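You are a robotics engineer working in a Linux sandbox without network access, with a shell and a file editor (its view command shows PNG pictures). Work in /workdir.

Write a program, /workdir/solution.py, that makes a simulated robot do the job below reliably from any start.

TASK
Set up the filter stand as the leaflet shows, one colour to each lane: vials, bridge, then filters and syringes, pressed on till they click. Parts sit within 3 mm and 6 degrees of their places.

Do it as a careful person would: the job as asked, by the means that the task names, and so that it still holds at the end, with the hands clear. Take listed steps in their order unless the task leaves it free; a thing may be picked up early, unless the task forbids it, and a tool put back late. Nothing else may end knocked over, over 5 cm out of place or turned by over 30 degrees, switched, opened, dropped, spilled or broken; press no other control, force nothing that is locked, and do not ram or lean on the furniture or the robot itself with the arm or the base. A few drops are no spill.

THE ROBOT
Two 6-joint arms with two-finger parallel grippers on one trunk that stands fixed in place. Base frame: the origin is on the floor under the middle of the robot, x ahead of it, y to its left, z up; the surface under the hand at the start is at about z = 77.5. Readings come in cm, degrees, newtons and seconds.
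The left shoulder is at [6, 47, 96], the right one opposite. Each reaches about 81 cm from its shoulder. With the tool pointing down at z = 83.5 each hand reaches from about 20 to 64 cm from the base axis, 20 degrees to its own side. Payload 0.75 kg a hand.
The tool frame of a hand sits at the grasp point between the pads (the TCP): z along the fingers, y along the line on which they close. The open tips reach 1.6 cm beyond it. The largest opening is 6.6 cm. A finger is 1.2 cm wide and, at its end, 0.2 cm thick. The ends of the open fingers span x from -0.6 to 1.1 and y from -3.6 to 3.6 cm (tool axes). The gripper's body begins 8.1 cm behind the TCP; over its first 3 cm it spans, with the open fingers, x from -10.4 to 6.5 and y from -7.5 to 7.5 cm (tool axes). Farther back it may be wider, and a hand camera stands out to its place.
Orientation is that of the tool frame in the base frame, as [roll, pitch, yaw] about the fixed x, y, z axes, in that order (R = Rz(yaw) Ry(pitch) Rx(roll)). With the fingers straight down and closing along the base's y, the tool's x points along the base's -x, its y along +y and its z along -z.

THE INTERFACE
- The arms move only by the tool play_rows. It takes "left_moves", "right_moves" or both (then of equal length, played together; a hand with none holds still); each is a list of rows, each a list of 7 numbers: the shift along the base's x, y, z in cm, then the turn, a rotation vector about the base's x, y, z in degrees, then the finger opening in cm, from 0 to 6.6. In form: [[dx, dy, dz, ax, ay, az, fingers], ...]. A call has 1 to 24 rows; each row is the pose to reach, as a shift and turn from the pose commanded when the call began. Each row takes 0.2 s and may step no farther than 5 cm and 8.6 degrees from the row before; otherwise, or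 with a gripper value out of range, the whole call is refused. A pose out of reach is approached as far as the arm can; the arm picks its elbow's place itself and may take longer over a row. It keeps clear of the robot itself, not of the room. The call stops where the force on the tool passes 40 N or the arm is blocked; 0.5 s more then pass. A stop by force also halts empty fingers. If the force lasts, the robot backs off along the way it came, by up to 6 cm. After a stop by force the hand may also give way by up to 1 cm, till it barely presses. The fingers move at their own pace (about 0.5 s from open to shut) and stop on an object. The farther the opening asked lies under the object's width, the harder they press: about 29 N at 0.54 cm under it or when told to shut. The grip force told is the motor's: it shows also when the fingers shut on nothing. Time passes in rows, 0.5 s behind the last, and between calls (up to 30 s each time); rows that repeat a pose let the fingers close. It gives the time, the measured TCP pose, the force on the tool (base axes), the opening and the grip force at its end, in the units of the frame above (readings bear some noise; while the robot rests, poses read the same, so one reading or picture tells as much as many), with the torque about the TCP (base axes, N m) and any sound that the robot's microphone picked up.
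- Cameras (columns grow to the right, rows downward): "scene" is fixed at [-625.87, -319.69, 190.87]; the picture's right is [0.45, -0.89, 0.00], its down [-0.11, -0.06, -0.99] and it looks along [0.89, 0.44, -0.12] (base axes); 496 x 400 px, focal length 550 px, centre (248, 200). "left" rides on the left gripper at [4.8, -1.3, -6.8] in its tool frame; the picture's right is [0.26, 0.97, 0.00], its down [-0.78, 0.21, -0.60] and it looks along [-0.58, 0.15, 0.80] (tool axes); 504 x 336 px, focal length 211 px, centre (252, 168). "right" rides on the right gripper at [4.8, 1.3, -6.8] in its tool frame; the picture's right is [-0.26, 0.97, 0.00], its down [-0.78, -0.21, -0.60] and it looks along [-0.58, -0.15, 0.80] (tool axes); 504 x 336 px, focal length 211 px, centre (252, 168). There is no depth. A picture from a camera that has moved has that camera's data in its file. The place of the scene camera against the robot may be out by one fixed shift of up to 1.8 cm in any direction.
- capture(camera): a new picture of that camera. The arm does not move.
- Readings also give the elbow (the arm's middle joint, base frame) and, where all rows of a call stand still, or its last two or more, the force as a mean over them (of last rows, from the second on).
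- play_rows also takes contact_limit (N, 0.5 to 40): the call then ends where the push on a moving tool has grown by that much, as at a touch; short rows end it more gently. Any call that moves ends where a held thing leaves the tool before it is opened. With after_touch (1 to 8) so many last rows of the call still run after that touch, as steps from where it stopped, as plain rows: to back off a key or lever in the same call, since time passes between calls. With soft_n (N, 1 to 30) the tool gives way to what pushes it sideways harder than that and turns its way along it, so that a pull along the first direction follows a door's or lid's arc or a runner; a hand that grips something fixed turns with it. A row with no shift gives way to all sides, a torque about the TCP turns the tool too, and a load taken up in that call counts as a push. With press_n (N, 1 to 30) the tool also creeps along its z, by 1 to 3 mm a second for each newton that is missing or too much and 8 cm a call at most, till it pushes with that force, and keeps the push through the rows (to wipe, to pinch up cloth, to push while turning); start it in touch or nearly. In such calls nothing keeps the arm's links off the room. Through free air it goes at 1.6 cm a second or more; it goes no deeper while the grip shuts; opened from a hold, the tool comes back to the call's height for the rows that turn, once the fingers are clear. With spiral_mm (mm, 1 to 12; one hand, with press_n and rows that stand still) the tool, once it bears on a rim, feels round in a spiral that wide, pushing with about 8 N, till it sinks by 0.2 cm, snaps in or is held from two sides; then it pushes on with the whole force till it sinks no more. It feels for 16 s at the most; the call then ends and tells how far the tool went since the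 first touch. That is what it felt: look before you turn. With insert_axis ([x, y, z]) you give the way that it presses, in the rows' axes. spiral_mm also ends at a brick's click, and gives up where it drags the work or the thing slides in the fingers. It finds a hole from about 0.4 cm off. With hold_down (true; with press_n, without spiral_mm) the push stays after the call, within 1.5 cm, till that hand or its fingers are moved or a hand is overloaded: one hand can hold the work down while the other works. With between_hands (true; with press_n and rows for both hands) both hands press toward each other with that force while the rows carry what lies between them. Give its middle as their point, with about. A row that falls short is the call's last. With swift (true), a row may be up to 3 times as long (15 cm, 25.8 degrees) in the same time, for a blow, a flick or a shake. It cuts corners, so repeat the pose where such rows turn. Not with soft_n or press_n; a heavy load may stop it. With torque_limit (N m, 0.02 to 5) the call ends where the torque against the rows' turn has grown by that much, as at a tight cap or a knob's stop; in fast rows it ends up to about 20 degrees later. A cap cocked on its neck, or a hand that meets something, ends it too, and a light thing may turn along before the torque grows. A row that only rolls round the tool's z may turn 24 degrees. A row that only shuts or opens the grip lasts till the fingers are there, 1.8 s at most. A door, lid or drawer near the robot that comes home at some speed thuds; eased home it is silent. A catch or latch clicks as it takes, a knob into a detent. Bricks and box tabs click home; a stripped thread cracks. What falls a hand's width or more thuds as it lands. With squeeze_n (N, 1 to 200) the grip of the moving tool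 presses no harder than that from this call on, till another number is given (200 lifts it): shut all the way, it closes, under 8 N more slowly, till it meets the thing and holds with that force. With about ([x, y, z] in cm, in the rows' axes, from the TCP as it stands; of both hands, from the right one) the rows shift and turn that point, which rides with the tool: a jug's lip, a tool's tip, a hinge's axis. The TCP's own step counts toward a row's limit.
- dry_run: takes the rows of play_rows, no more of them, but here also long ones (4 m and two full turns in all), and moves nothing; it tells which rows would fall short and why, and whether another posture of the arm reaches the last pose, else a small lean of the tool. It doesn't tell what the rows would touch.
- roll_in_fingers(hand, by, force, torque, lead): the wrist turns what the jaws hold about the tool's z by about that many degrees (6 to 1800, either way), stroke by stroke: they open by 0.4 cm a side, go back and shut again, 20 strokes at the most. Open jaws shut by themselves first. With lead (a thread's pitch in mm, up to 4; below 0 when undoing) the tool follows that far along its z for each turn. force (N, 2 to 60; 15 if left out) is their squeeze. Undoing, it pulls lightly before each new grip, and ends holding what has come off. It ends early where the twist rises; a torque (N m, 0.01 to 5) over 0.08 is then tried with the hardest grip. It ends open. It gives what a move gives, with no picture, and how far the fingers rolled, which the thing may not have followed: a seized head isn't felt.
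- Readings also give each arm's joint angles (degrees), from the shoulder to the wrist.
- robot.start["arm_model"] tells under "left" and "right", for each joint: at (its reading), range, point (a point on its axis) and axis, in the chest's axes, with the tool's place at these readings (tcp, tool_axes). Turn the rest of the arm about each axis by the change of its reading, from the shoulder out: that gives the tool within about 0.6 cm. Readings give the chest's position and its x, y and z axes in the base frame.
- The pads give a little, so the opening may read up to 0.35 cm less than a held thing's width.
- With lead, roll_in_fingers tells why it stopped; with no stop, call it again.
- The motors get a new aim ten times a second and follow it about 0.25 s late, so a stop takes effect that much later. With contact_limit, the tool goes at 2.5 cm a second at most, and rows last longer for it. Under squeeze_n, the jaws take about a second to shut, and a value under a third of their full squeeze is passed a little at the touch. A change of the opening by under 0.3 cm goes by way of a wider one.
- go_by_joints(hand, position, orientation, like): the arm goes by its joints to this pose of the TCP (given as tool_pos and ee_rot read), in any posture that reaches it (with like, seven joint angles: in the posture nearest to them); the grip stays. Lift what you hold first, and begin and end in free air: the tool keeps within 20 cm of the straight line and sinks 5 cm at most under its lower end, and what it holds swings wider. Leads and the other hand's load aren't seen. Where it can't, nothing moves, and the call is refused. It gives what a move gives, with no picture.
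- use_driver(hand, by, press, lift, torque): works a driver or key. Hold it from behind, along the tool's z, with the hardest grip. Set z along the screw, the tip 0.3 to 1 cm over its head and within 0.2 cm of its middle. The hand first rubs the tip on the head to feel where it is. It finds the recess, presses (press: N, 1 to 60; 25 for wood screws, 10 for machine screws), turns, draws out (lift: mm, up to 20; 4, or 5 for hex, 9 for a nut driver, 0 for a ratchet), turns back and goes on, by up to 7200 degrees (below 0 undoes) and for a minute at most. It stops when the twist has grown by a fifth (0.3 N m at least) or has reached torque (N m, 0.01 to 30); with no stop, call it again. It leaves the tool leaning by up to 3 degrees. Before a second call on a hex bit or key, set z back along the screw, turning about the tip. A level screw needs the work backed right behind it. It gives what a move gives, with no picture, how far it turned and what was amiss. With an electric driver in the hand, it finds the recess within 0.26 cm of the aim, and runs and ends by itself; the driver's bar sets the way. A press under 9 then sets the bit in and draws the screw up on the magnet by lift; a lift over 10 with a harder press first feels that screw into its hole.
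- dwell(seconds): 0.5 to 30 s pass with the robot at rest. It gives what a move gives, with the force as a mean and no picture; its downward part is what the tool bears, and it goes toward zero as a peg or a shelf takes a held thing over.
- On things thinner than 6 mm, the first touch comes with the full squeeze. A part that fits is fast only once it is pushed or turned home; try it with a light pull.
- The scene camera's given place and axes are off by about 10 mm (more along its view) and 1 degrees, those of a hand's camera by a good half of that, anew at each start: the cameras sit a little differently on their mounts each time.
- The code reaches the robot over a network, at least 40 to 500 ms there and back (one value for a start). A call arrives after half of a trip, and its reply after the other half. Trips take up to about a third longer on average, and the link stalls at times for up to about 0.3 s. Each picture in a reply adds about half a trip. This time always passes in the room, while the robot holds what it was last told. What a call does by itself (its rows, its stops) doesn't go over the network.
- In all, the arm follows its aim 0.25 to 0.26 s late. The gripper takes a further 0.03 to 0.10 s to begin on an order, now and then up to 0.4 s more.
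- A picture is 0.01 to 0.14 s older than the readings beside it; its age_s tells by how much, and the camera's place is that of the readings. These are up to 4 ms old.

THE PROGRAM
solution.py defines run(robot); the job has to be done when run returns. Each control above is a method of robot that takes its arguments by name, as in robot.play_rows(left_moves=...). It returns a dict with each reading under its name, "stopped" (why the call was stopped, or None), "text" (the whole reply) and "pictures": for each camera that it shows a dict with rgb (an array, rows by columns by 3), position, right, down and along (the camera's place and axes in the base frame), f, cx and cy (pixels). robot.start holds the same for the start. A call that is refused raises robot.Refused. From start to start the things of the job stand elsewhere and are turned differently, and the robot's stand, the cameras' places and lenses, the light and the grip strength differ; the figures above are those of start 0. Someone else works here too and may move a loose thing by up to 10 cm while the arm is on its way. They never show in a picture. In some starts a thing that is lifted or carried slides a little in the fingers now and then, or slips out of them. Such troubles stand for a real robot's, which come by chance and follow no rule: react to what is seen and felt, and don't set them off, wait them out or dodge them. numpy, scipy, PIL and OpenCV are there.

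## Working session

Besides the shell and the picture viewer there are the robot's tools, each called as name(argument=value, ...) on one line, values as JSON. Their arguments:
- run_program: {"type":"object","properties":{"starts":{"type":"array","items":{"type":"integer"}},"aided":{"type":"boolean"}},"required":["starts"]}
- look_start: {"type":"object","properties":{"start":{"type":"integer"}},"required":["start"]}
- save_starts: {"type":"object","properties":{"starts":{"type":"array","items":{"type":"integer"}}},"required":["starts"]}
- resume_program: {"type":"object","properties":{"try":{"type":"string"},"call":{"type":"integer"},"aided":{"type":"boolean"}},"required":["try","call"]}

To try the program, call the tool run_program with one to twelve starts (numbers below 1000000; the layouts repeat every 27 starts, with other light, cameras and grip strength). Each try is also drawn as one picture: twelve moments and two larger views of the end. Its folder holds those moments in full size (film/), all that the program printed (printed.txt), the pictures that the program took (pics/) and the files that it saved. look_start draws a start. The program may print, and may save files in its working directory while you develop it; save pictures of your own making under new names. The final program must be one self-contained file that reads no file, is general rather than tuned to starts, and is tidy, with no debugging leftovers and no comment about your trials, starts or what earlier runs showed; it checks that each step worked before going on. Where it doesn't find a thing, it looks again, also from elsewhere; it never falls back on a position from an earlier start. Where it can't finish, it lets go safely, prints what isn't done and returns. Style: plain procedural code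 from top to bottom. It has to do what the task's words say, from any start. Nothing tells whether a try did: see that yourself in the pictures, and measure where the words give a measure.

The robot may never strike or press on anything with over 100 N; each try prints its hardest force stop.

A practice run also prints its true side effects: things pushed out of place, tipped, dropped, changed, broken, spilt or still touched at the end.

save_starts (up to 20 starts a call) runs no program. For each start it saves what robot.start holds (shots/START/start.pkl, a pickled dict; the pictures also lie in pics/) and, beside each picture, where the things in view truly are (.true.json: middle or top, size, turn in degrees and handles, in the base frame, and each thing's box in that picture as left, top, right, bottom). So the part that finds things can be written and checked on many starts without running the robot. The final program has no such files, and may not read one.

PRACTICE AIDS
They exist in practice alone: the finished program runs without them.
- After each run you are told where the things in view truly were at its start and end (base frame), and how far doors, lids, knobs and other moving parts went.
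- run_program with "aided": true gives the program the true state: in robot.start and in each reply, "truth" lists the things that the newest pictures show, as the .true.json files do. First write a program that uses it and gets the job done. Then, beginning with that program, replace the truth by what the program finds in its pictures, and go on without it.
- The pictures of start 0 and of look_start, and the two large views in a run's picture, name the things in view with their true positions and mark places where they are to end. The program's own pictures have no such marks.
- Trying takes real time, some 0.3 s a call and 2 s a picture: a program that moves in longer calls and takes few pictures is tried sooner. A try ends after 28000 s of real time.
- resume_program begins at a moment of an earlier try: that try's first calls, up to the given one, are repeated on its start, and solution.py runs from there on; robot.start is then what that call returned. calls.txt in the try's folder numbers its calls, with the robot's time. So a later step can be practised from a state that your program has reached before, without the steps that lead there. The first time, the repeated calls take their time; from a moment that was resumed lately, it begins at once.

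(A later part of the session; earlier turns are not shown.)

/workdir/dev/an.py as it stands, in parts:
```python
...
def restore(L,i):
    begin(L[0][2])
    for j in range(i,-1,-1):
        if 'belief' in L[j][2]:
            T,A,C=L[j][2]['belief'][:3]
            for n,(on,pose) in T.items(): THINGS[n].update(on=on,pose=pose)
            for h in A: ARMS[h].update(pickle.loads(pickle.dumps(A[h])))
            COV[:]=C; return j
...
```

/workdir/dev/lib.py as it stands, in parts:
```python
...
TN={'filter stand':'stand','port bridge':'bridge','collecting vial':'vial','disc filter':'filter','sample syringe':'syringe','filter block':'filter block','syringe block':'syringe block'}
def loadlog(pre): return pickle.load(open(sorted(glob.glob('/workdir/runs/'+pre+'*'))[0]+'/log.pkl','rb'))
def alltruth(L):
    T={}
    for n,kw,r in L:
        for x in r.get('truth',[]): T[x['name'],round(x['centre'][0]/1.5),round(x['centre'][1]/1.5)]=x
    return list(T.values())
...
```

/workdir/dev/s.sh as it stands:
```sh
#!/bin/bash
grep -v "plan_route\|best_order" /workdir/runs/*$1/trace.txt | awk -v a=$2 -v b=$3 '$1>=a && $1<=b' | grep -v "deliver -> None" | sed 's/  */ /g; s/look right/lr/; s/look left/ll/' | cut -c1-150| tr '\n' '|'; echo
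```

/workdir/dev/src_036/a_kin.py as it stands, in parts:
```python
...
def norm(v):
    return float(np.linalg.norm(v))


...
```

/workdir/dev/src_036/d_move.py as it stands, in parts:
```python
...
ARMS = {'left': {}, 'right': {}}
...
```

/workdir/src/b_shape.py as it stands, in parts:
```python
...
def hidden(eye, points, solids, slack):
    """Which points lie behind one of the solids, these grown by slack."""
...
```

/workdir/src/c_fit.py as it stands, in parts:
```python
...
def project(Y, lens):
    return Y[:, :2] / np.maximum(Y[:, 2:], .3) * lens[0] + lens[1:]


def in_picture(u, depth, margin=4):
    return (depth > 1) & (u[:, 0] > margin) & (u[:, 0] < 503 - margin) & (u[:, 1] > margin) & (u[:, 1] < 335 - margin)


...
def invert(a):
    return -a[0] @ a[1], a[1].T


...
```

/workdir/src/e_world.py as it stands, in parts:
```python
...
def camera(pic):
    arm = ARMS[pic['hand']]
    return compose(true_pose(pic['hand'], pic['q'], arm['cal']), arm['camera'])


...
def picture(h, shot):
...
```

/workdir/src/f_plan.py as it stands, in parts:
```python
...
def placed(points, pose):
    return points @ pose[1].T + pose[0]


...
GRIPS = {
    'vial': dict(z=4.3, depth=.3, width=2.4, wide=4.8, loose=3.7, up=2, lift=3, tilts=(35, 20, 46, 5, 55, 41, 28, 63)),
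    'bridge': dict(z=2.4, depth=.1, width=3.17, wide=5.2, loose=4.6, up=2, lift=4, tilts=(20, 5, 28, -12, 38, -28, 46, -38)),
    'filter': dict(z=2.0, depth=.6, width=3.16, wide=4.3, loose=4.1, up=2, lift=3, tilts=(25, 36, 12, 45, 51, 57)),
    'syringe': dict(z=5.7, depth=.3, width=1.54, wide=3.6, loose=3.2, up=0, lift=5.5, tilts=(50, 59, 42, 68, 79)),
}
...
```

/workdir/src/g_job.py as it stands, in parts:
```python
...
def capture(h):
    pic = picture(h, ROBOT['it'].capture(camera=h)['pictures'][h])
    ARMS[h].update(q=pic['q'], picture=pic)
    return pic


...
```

run_program(starts=[162,163,165,166,168,170,173,175], aided=true)

```text
start 162: the program ran to its end; ended at 303 s after 164 calls; force stops 0; side effects: none; picture: runs/038_start162/film.png
truly, at the start (base frame, cm): filter stand middle [59.4, 15.6, 82.5], turned 9.0 degrees; port bridge middle [27.5, 21.3, 79.3], turned 100.0 degrees; collecting vial middle [28.6, 42.9, 80.3], turned 114.0 degrees; collecting vial middle [36.0, 28.6, 80.3], turned -139.0 degrees; collecting vial middle [50.9, 30.3, 80.3], turned -89.0 degrees; collecting vial middle [31.6, 52.0, 80.3], turned -123.0 degrees; sample syringe middle [51.0, -6.5, 84.4], turned -112.0 degrees; monitor middle [49.4, -41.6, 95.5], turned -102.0 degrees; filter block middle [33.6, -7.1, 78.5], turned -69.0 degrees; syringe block middle [50.0, -8.9, 79.9], turned -112.0 degrees; vial tray middle [44.0, 52.0, 78.1], turned -90.0 degrees
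truly, at the end (base frame, cm): filter stand middle [59.4, 15.6, 82.5], turned 9.0 degrees; port bridge middle [32.0, 27.8, 79.3], turned 55.0 degrees; collecting vial middle [46.8, 43.7, 79.5], turned 130.0 degrees; collecting vial middle [28.2, 34.8, 78.8], turned 34.0 degrees; collecting vial middle [54.1, 27.8, 80.3], turned -56.0 degrees; collecting vial middle [31.6, 52.0, 80.3], turned -123.0 degrees; disc filter middle [41.9, -0.6, 78.9], turned -46.0 degrees; sample syringe middle [57.2, 2.0, 78.6], turned 86.0 degrees; disc filter middle [36.4, -14.4, 79.9], turned -68.0 degrees; sample syringe middle [49.1, -11.3, 84.4], turned -112.0 degrees; disc filter middle [46.1, 5.3, 78.9], turned -69.0 degrees; sample syringe middle [52.9, -1.6, 84.4], turned -112.0 degrees; disc filter middle [34.5, -9.5, 79.9], turned -69.0 degrees; sample syringe middle [53.2, 25.1, 78.6], turned -72.0 degrees; monitor middle [49.4, -41.6, 95.5], turned -102.0 degrees; filter block middle [33.6, -7.1, 78.5], turned -70.0 degrees
red vial [47.94 38.78 86.42]
green filter [45.87  5.53 85.16]
red syringe [55.76  6.22 88.63]
green vial [53.74 27.9  80.01]
red filter [41.68 -0.29 84.95]
blue syringe [58.64 14.76 96.5 ]
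bridge [45.24 14.31 90.96]
calls 165 cpu 14 heard ['thud', 'thud']

start 163: the program ran to its end; ended at 280 s after 163 calls; force stops 0; side effects: none; picture: runs/038_start163/film.png
truly, at the start (base frame, cm): filter stand middle [52.9, -1.4, 82.5], turned -89.0 degrees; port bridge middle [40.9, -3.4, 79.3], turned 91.0 degrees; collecting vial middle [37.9, 39.5, 80.3], turned 170.0 degrees; collecting vial middle [63.8, 10.1, 80.3], turned -159.0 degrees; collecting vial middle [34.5, 2.4, 80.3], turned 142.0 degrees; disc filter middle [42.2, -28.1, 79.9], turned -109.0 degrees; sample syringe middle [53.7, -37.3, 84.4], turned -117.0 degrees; disc filter middle [38.9, -37.9, 79.9], turned -109.0 degrees; sample syringe middle [56.1, -32.6, 84.4], turned -117.0 degrees; disc filter middle [43.8, -23.2, 79.9], turned -109.0 degrees; sample syringe middle [60.8, -23.4, 84.4], turned -117.0 degrees; disc filter middle [40.5, -33.0, 79.9], turned -109.0 degrees; sample syringe middle [58.5, -28.0, 84.4], turned -117.0 degrees; filter block middle [41.4, -30.6, 78.5], turned -109.0 degrees; syringe block middle [57.3, -30.3, 79.9], turned -117.0 degrees; monitor middle [54.4, -66.6, 95.5], turned -102.0 degrees
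truly, at the end (base frame, cm): filter stand middle [52.9, -1.4, 82.5], turned -89.0 degrees; port bridge middle [41.0, -3.4, 79.3], turned 91.0 degrees; collecting vial middle [54.5, 3.7, 80.6], turned 148.0 degrees; collecting vial middle [37.9, 39.5, 80.3], turned 170.0 degrees; collecting vial middle [63.8, 10.1, 80.3], turned -159.0 degrees; collecting vial middle [46.3, -7.6, 78.7], turned -10.0 degrees; disc filter middle [49.2, -20.4, 78.9], turned 97.0 degrees; sample syringe middle [34.7, -7.6, 79.7], turned 107.0 degrees; disc filter middle [48.2, -16.4, 78.7], turned -50.0 degrees; disc filter middle [43.9, -23.2, 79.9], turned -109.0 degrees; sample syringe middle [60.8, -23.4, 84.4], turned -117.0 degrees; disc filter middle [40.5, -33.0, 79.9], turned -109.0 degrees; sample syringe middle [77.9, -34.8, 78.6], turned -108.0 degrees; filter block middle [41.3, -30.6, 78.5], turned -109.0 degrees; vial tray middle [49.0, 27.0, 78.1], turned -90.0 degrees
red vial [53.54 -0.62 88.65]
red filter [ 47.59 -15.26  85.4 ]
blue syringe [ 55.7  -10.57  91.54]
blue vial [45.95 -1.56 85.41]
yellow filter [ 49.96 -15.62  88.87]
red syringe [ 25.85 -26.26 102.87]
calls 164 cpu 12 heard ['thud', 'thud', 'thud', 'thud, thud']

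start 165: the program ran to its end; ended at 344 s after 167 calls; force stops 0; side effects: none; picture: runs/038_start165/film.png
truly, at the start (base frame, cm): filter stand middle [45.8, 24.5, 82.5], turned -111.0 degrees; port bridge middle [29.1, 36.9, 79.3], turned 105.0 degrees; collecting vial middle [45.0, 63.1, 80.3], turned -80.0 degrees; collecting vial middle [60.3, 33.6, 80.3], turned -176.0 degrees; collecting vial middle [45.7, 43.4, 80.3], turned 140.0 degrees; disc filter middle [34.2, -1.8, 79.9], turned -63.0 degrees; sample syringe middle [51.9, -7.2, 84.4], turned -108.0 degrees; disc filter middle [36.6, -6.4, 79.9], turned -63.0 degrees; sample syringe middle [53.5, -2.2, 84.4], turned -108.0 degrees; monitor middle [49.5, -41.7, 95.5], turned -103.0 degrees; vial tray middle [44.0, 52.0, 78.1], turned -90.0 degrees; filter block middle [35.4, -4.1, 78.5], turned -63.0 degrees
truly, at the end (base frame, cm): filter stand middle [45.8, 24.5, 82.5], turned -111.0 degrees; port bridge middle [33.8, 33.8, 79.9], turned 75.0 degrees; collecting vial middle [54.9, 27.1, 80.3], turned -19.0 degrees; collecting vial middle [60.3, 33.6, 80.3], turned -176.0 degrees; collecting vial middle [52.8, 42.6, 78.8], turned 90.0 degrees; collecting vial middle [63.3, 17.3, 80.3], turned 72.0 degrees; disc filter middle [44.9, 24.2, 80.6], turned 9.0 degrees; sample syringe middle [59.9, 20.5, 78.6], turned -157.0 degrees; disc filter middle [38.9, -11.0, 79.9], turned -63.0 degrees; sample syringe middle [38.9, -1.0, 78.6], turned -146.0 degrees; sample syringe middle [55.1, 2.9, 84.4], turned -109.0 degrees; disc filter middle [58.7, 7.9, 78.9], turned 29.0 degrees; sample syringe middle [53.4, -2.3, 84.4], turned -108.0 degrees; monitor middle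 [49.5, -41.7, 95.5], turned -103.0 degrees; filter block middle [35.4, -4.1, 78.5], turned -63.0 degrees; vial tray middle [44.0, 52.0, 78.1], turned -90.0 degrees
green vial [48.94 41.06 91.06]
blue filter [46.42 14.61 91.87]
red syringe [50.3  22.22 85.99]
red vial [47.86 24.85 94.23]
red filter [45.97 23.47 94.09]
yellow syringe [53.87 -1.33 98.23]
bridge [33.46 33.94 87.87]
calls 168 cpu 14 heard ['thud', 'thud', 'thud', 'thud']

start 166: the program ran to its end; ended at 391 s after 222 calls; force stops 0; side effects: fs bridge on the floor; fs filter yellow on the floor; picture: runs/038_start166/film.png
truly, at the start (base frame, cm): filter stand middle [51.0, 7.9, 82.5], turned 101.0 degrees; port bridge middle [37.7, -0.4, 79.3], turned 92.0 degrees; collecting vial middle [69.6, 35.4, 80.3], turned -106.0 degrees; monitor middle [59.4, -61.6, 95.5], turned -102.0 degrees; vial tray middle [54.0, 32.0, 78.1], turned -90.0 degrees
truly, at the end (base frame, cm): filter stand middle [51.0, 7.9, 82.5], turned 101.0 degrees; port bridge middle [37.1, 43.4, 1.7], turned -167.0 degrees; collecting vial middle [63.1, 17.7, 78.8], turned -162.0 degrees; collecting vial middle [35.6, 19.5, 80.3], turned 23.0 degrees; collecting vial middle [67.0, 16.8, 78.7], turned 38.0 degrees; collecting vial middle [69.6, 35.4, 80.3], turned -106.0 degrees; disc filter middle [42.4, -12.0, 78.9], turned 95.0 degrees; sample syringe middle [64.2, -36.2, 84.4], turned -72.0 degrees; disc filter middle [24.3, -40.3, 1.4], turned 159.0 degrees; sample syringe middle [53.0, -28.0, 78.6], turned -149.0 degrees; disc filter middle [44.5, -18.5, 79.9], turned -79.0 degrees; sample syringe middle [67.9, -2.3, 78.6], turned -38.0 degrees; disc filter middle [46.4, -28.8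, 79.9], turned -81.0 degrees; sample syringe middle [61.0, -26.3, 84.4], turned -72.0 degrees; filter block middle [46.0, -26.1, 78.5], turned -79.0 degrees; vial tray middle [54.0, 32.0, 78.1], turned -90.0 degrees
red vial [61.2  26.13 85.35]
yellow filter [ 34.69 -13.81 104.56]
yellow syringe [ 43.71 -37.92 101.42]
red filter [ 47.28 -13.7   85.22]
green syringe [51.65 -3.58 91.08]
bridge [50.    6.81 92.93]
calls 223 cpu 16 heard ['thud, thud, thud', 'thud', 'thud', 'thud', 'thud, thud, thud']

start 168: the program ran to its end; ended at 270 s after 160 calls; force stops 0; side effects: none; picture: runs/038_start168/film.png
truly, at the start (base frame, cm): filter stand middle [58.2, 19.0, 82.5], turned -111.0 degrees; port bridge middle [43.0, 16.8, 79.3], turned -94.0 degrees; collecting vial middle [33.0, 16.4, 80.3], turned -30.0 degrees; collecting vial middle [30.5, 46.9, 80.3], turned 57.0 degrees; collecting vial middle [41.8, 45.9, 80.3], turned 58.0 degrees; disc filter middle [36.2, -7.2, 79.9], turned -71.0 degrees; monitor middle [54.4, -46.6, 95.5], turned -102.0 degrees; filter block middle [37.1, -9.6, 78.5], turned -71.0 degrees; vial tray middle [56.2, 50.1, 78.1], turned -124.0 degrees
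truly, at the end (base frame, cm): filter stand middle [58.2, 19.0, 82.5], turned -111.0 degrees; port bridge middle [43.0, 16.8, 79.3], turned -94.0 degrees; collecting vial middle [60.8, 53.3, 80.7], turned -40.0 degrees; collecting vial middle [34.4, 7.8, 78.7], turned -17.0 degrees; collecting vial middle [30.5, 46.9, 80.3], turned 57.0 degrees; collecting vial middle [47.9, 36.0, 80.3], turned 14.0 degrees; disc filter middle [57.5, 16.9, 79.8], turned -60.0 degrees; sample syringe middle [60.0, -19.4, 84.4], turned -62.0 degrees; disc filter middle [39.6, -17.1, 79.9], turned -71.0 degrees; sample syringe middle [57.6, -14.9, 84.4], turned -62.0 degrees; sample syringe middle [61.7, 0.9, 78.6], turned -60.0 degrees; disc filter middle [54.7, 12.6, 79.8], turned -72.0 degrees; sample syringe middle [57.3, -0.3, 79.8], turned 41.0 degrees; monitor middle [54.4, -46.6, 95.5], turned -102.0 degrees; filter block middle [37.1, -9.7, 78.5], turned -71.0 degrees
blue vial [48.24 36.04 80.2 ]
red filter [57.82 16.65 93.71]
green syringe [54.71 -2.38 85.51]
yellow vial [36.61 13.85 84.47]
blue filter [56.4  11.19 91.91]
blue syringe [53.9   0.49 87.88]
calls 161 cpu 11 heard ['thud', 'thud']

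start 170: the program ran to its end; ended at 284 s after 168 calls; force stops 0; side effects: none; picture: runs/038_start170/film.png
truly, at the start (base frame, cm): filter stand middle [50.7, -8.7, 82.5], turned -94.0 degrees; port bridge middle [28.9, -12.5, 79.3], turned 108.0 degrees; collecting vial middle [34.1, 11.0, 80.3], turned -168.0 degrees; collecting vial middle [27.1, 6.0, 80.3], turned 54.0 degrees; collecting vial middle [59.7, 10.2, 80.3], turned 177.0 degrees; disc filter middle [42.4, -38.5, 79.9], turned -101.0 degrees; sample syringe middle [61.3, -47.6, 84.4], turned -74.0 degrees; disc filter middle [40.4, -48.7, 79.9], turned -101.0 degrees; sample syringe middle [59.8, -42.6, 84.4], turned -74.0 degrees; disc filter middle [43.5, -33.4, 79.9], turned -101.0 degrees; sample syringe middle [56.9, -32.6, 84.4], turned -74.0 degrees; disc filter middle [41.4, -43.6, 79.9], turned -101.0 degrees; sample syringe middle [58.4, -37.6, 84.4], turned -74.0 degrees; filter block middle [41.9, -41.1, 78.5], turned -101.0 degrees; vial tray middle [44.0, 17.0, 78.1], turned -90.0 degrees; syringe block middle [59.1, -40.1, 79.9], turned -74.0 degrees
truly, at the end (base frame, cm): filter stand middle [50.7, -8.7, 82.5], turned -94.0 degrees; port bridge middle [55.2, -9.7, 80.8], turned -146.0 degrees; collecting vial middle [47.1, -2.7, 82.2], turned 176.0 degrees; collecting vial middle [29.3, 1.7, 78.8], turned 115.0 degrees; collecting vial middle [44.7, 13.3, 80.7], turned 164.0 degrees; collecting vial middle [59.7, 10.2, 80.3], turned 177.0 degrees; disc filter middle [51.0, -16.5, 79.8], turned -30.0 degrees; disc filter middle [40.4, -48.7, 79.9], turned -101.0 degrees; sample syringe middle [59.8, -42.6, 84.4], turned -74.0 degrees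; disc filter middle [49.8, -24.9, 78.9], turned 147.0 degrees; sample syringe middle [64.0, -16.0, 78.6], turned 46.0 degrees; disc filter middle [41.5, -43.6, 79.9], turned -101.0 degrees; sample syringe middle [47.8, -7.2, 80.3], turned 111.0 degrees; filter block middle [42.0, -41.1, 78.5], turned -101.0 degrees; vial tray middle [44.0, 17.0, 78.1], turned -90.0 degrees
yellow vial [34.01  3.16 80.35]
red filter [ 50.47 -16.36  91.85]
blue syringe [ 42.11 -13.61  85.29]
red vial [46.83 -3.12 82.58]
green filter [ 45.82 -29.77  91.94]
green syringe [ 57.06 -29.83  88.07]
bridge [46.51 -8.46 97.  ]
calls 169 cpu 11 heard ['thud', 'thud']

start 173: the program ran to its end; ended at 294 s after 177 calls; force stops 0; side effects: none; picture: runs/038_start173/film.png
truly, at the start (base frame, cm): filter stand middle [55.3, -6.9, 82.5], turned -10.0 degrees; port bridge middle [31.9, -11.6, 79.3], turned 71.0 degrees; collecting vial middle [50.8, 7.7, 80.3], turned -132.0 degrees; collecting vial middle [61.2, 29.7, 80.3], turned -40.0 degrees; collecting vial middle [36.3, 18.7, 80.3], turned 20.0 degrees; collecting vial middle [45.2, 10.7, 80.3], turned -150.0 degrees; disc filter middle [46.0, -27.1, 79.9], turned -89.0 degrees; sample syringe middle [60.3, -38.2, 84.4], turned -110.0 degrees; disc filter middle [46.2, -37.5, 79.9], turned -89.0 degrees; sample syringe middle [62.0, -33.3, 84.4], turned -110.0 degrees; disc filter middle [45.9, -21.9, 79.9], turned -89.0 degrees; sample syringe middle [65.5, -23.5, 84.4], turned -110.0 degrees; disc filter middle [46.1, -32.3, 79.9], turned -89.0 degrees; sample syringe middle [63.8, -28.4, 84.4], turned -110.0 degrees; filter block middle [46.0, -29.7, 78.5], turned -89.0 degrees; vial tray middle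 [49.0, 27.0, 78.1], turned -90.0 degrees
truly, at the end (base frame, cm): filter stand middle [57.5, 0.4, 82.5], turned -10.0 degrees; port bridge middle [28.7, 1.1, 79.1], turned 37.0 degrees; collecting vial middle [53.0, 13.6, 78.8], turned 161.0 degrees; collecting vial middle [61.2, 29.7, 80.3], turned -40.0 degrees; collecting vial middle [36.3, 18.7, 80.3], turned 20.0 degrees; collecting vial middle [47.2, 16.9, 78.7], turned 162.0 degrees; disc filter middle [46.0, -27.2, 79.9], turned -89.0 degrees; sample syringe middle [60.3, -38.2, 84.4], turned -110.0 degrees; disc filter middle [46.1, -37.6, 79.9], turned -89.0 degrees; sample syringe middle [57.1, -1.5, 80.3], turned -139.0 degrees; disc filter middle [53.3, -9.2, 78.7], turned -131.0 degrees; sample syringe middle [65.5, -23.5, 84.4], turned -110.0 degrees; disc filter middle [55.3, -13.8, 78.7], turned -39.0 degrees; sample syringe middle [74.8, -14.7, 78.6], turned -37.0 degrees; filter block middle [46.0, -29.8, 78.5], turned -89.0 degrees; vial tray middle [49.0, 27.0, 78.1], turned -90.0 degrees
red vial [52.11  7.15 85.71]
blue filter [ 54.36 -13.83  86.7 ]
blue syringe [ 56.62 -13.64  90.34]
blue vial [46.09 11.09 85.56]
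green filter [ 53.79 -12.19  86.31]
yellow syringe [58.33 -2.42 96.01]
bridge [32.67 -0.84 97.23]
calls 178 cpu 11 heard ['thud', 'thud']

start 175: the program ran to its end; ended at 319 s after 181 calls; force stops 0; side effects: none; picture: runs/038_start175/film.png
truly, at the start (base frame, cm): filter stand middle [51.4, 1.8, 82.5], turned 97.0 degrees; port bridge middle [38.2, -12.5, 79.3], turned 79.0 degrees; collecting vial middle [39.7, 12.9, 80.3], turned -41.0 degrees; collecting vial middle [49.6, 31.4, 80.3], turned 148.0 degrees; collecting vial middle [54.8, 18.6, 80.3], turned 82.0 degrees; collecting vial middle [63.2, 33.4, 80.7], turned 64.0 degrees; disc filter middle [49.1, -24.6, 79.9], turned -95.0 degrees; sample syringe middle [61.1, -31.5, 84.4], turned -120.0 degrees; disc filter middle [48.3, -34.9, 79.9], turned -95.0 degrees; sample syringe middle [63.8, -27.0, 84.4], turned -120.0 degrees; disc filter middle [49.6, -19.4, 79.9], turned -95.0 degrees; sample syringe middle [69.0, -18.0, 84.4], turned -120.0 degrees; disc filter middle [48.7, -29.8, 79.9], turned -95.0 degrees; sample syringe middle [66.4, -22.5, 84.4], turned -120.0 degrees; filter block middle [48.9, -27.2, 78.5], turned -95.0 degrees; syringe block middle [65.1, -24.8, 79.9], turned -120.0 degrees
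truly, at the end (base frame, cm): filter stand middle [51.4, 1.8, 82.5], turned 97.0 degrees; port bridge middle [40.9, -0.1, 79.1], turned 96.0 degrees; collecting vial middle [37.7, 13.7, 80.3], turned -21.0 degrees; collecting vial middle [57.1, 23.0, 78.8], turned 139.0 degrees; collecting vial middle [58.7, 20.8, 78.7], turned 153.0 degrees; collecting vial middle [63.2, 33.4, 80.7], turned 64.0 degrees; disc filter middle [51.1, -0.2, 79.8], turned -6.0 degrees; sample syringe middle [61.2, -31.5, 84.4], turned -120.0 degrees; disc filter middle [66.2, 4.8, 78.9], turned -22.0 degrees; sample syringe middle [62.5, -4.4, 79.1], turned 115.0 degrees; disc filter middle [49.5, -19.5, 79.9], turned -95.0 degrees; sample syringe middle [60.5, -12.5, 78.6], turned -79.0 degrees; disc filter middle [48.6, -29.8, 79.9], turned -95.0 degrees; sample syringe middle [66.4, -22.5, 84.4], turned -120.0 degrees; filter block middle [48.8, -27.2, 78.5], turned -95.0 degrees
green vial [55.38 14.76 84.82]
red filter [51.71  0.83 99.52]
yellow syringe [54.45 -5.39 92.51]
yellow vial [54.75 16.72 84.85]
yellow filter [52.07 -0.25 99.05]
green syringe [ 68.75 -15.85  88.83]
bridge [51.62  0.94 93.59]
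calls 182 cpu 11 heard ['thud', 'thud', 'thud']
```

```bash
cd /workdir && cat > dev/d15.py <<'EOF'
exec(open('/workdir/dev/an.py').read())
for tag in sorted(os.listdir('/workdir/runs')):
    if not tag.startswith('038'): continue
    L=loadlog(tag); T=alltruth(L[-48:])
    print(tag[-3:],[(TN[x['name']][0],x['centre'],x['tilt'],x['foot_top_z'][0]) for x in T if TN.get(x['name']) in GRIPS and x['tilt']>4])
L=loadlog('038_start173'); last=None
for i,(n,kw,r) in enumerate(L):
    for x in r.get('truth',[]):
        if x['name']=='filter stand' and x['centre']!=last: print(i,r.get('time_s'),x['centre'],r.get('left_tool_pos'),r.get('right_tool_pos')); last=x['centre']
EOF
python3 dev/d15.py; dev/s.sh 038_start173 30 70
```

```text
162 [('v', [28.2, 34.8, 78.8], 93, 77.0), ('s', [57.2, 2.0, 78.6], 87, 76.5), ('s', [53.2, 25.1, 78.6], 87, 76.6), ('v', [46.8, 43.7, 79.5], 72, 77.1)]
163 [('v', [54.5, 3.7, 80.6], 93, 78.7), ('v', [46.3, -7.6, 78.7], 93, 76.6), ('s', [34.7, -7.6, 79.7], 75, 76.3), ('s', [77.9, -34.8, 78.6], 87, 76.6), ('f', [49.2, -20.4, 78.9], 141, 76.5), ('f', [48.2, -16.4, 78.7], 35, 76.4)]
165 [('f', [44.9, 24.2, 80.6], 35, 78.2), ('s', [59.9, 20.5, 78.6], 87, 76.9), ('s', [38.9, -1.0, 78.6], 87, 76.5), ('f', [58.7, 7.9, 78.9], 141, 76.6), ('v', [54.9, 27.1, 80.3], 180, 77.5), ('v', [52.8, 42.6, 78.8], 93, 77.2)]
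166 [('b', [37.1, 43.4, 1.7], 144, -0.7), ('f', [42.4, -12.0, 78.9], 141, 76.7), ('s', [53.0, -28.0, 78.6], 87, 77.0), ('s', [67.9, -2.3, 78.6], 87, 76.5), ('v', [63.1, 17.7, 78.8], 93, 76.6), ('v', [67.0, 16.8, 78.7], 93, 76.6), ('f', [24.3, -40.3, 1.4], 141, -1.1)]
168 [('f', [57.5, 16.9, 79.8], 8, 78.1), ('s', [61.7, 0.9, 78.6], 87, 76.5), ('s', [57.3, -0.3, 79.8], 73, 76.3), ('v', [34.4, 7.8, 78.7], 93, 76.7)]
170 [('b', [55.2, -9.7, 80.8], 169, 76.7), ('v', [29.3, 1.7, 78.8], 93, 76.8), ('s', [64.0, -16.0, 78.6], 87, 76.9), ('s', [47.8, -7.2, 80.3], 89, 78.7), ('f', [49.8, -24.9, 78.9], 141, 76.5)]
173 [('b', [28.7, 1.1, 79.1], 90, 77.5), ('v', [53.0, 13.6, 78.8], 93, 77.2), ('v', [47.2, 16.9, 78.7], 93, 76.6), ('s', [57.1, -1.5, 80.3], 89, 78.4), ('f', [53.3, -9.2, 78.7], 35, 76.5), ('f', [55.3, -13.8, 78.7], 35, 76.3), ('s', [74.8, -14.7, 78.6], 87, 76.6)]
175 [('b', [40.9, -0.1, 79.1], 90, 77.5), ('s', [60.5, -12.5, 78.6], 87, 76.5), ('v', [57.1, 23.0, 78.8], 93, 76.8), ('v', [58.7, 20.8, 78.7], 93, 76.7), ('f', [66.2, 4.8, 78.9], 141, 76.5), ('s', [62.5, -4.4, 79.1], 95, 76.9)]
0 0.0 [55.3, -6.9, 82.5] [34.59, 7.6, 102.2] [36.37, -29.75, 109.22]
48 80.9 [57.5, 0.4, 82.5] [20.89, 31.16, 107.95] [45.24, -31.27, 89.84]
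 32 plan right red vial at [51.1 7.42 77.44] tilt 41 az 52| 32 take right red vial| 33 lr red vial -> rv yv| 35 lr red vial -> rv bv| 43 take -> True| 47 DROPPED red vial [52.11 7.15 85.71]| 47 plan right blue filter at [ 46.15 -32.65 78.49] tilt 25 az -44| 47 take right blue filter| 48 lr blue filter -> yf bf bs fb sb| 50 lr blue filter -> rf yf bf fb sb| 57 take -> True| 61 DROPPED blue filter [ 54.36 -13.83 86.7 ]| 61 plan right blue syringe at [ 64.08 -28.82 78.32] tilt 51 az -20| 61 take right blue syringe| 62 lr blue syringe -> rs ys gs bs sb| 64 lr blue syringe -> rs ys gs bs sb| 69 take -> True|
```

```bash
cd /workdir && cat > dev/d16.py <<'EOF'
# crops of fallen things from the nearest views
exec(open('/workdir/dev/an.py').read())
kind=sys.argv[1]; ims=[]; lab=[]
for tag in sorted(os.listdir('/workdir/runs')):
    if not tag.startswith('038'): continue
    L=loadlog(tag); T=alltruth(L[-48:]); i0=len(L)-48
    for x in T:
        if TN.get(x['name'])!=kind or x['tilt']<4 or x['centre'][2]<70: continue
        V=[]
        for i in range(i0,len(L)):
            if L[i][0]!='capture' or not any(norm(np.subtract(y['centre'],x['centre']))<.5 for y in L[i][2]['truth']): continue
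            restore(L,i); h=L[i][1]['camera']; pic=picture(h,L[i][2]['pictures'][h]); c=camera(pic); Y=(np.array([x['centre']])-c[0])@c[1]; u=project(Y,pic['lens'])
            if in_picture(u,Y[:,2],15)[0] and not hidden(invert(invert(ARMS[h]['camera']))[0],placed(Y,ARMS[h]['camera']),pic['fingers'],.3)[0]: V.append((Y[0,2],u[0],pic['img']))
        for d,u,img in sorted(V,key=lambda v:v[0])[:2]:
            s=200/(211/d*float(sys.argv[2])); M=np.array([[-s,0,100+s*u[0]],[0,-s,100+s*u[1]]])
            im=cv2.warpAffine(cv2.cvtColor((255*(img/255.)**.8).astype(np.uint8),cv2.COLOR_RGB2BGR),M,(200,200),flags=cv2.INTER_CUBIC)
            cv2.putText(im,'%s t%d d%.0f'%(tag[-3:],x['tilt'],d),(3,12),0,.4,(255,0,255)); ims.append(im)
while len(ims)%8: ims.append(0*ims[0])
cv2.imwrite('view/%s.png'%kind,np.vstack([np.hstack(ims[k:k+8]) for k in range(0,len(ims),8)]))
EOF
python3 dev/d16.py vial 9 & python3 dev/d16.py filter 7; wait; python3 -c "
import cv2,numpy as np; cv2.imwrite('view/a.png',np.vstack([cv2.imread('view/vial.png'),cv2.imread('view/filter.png')]))"
```

```text
(no output)
```

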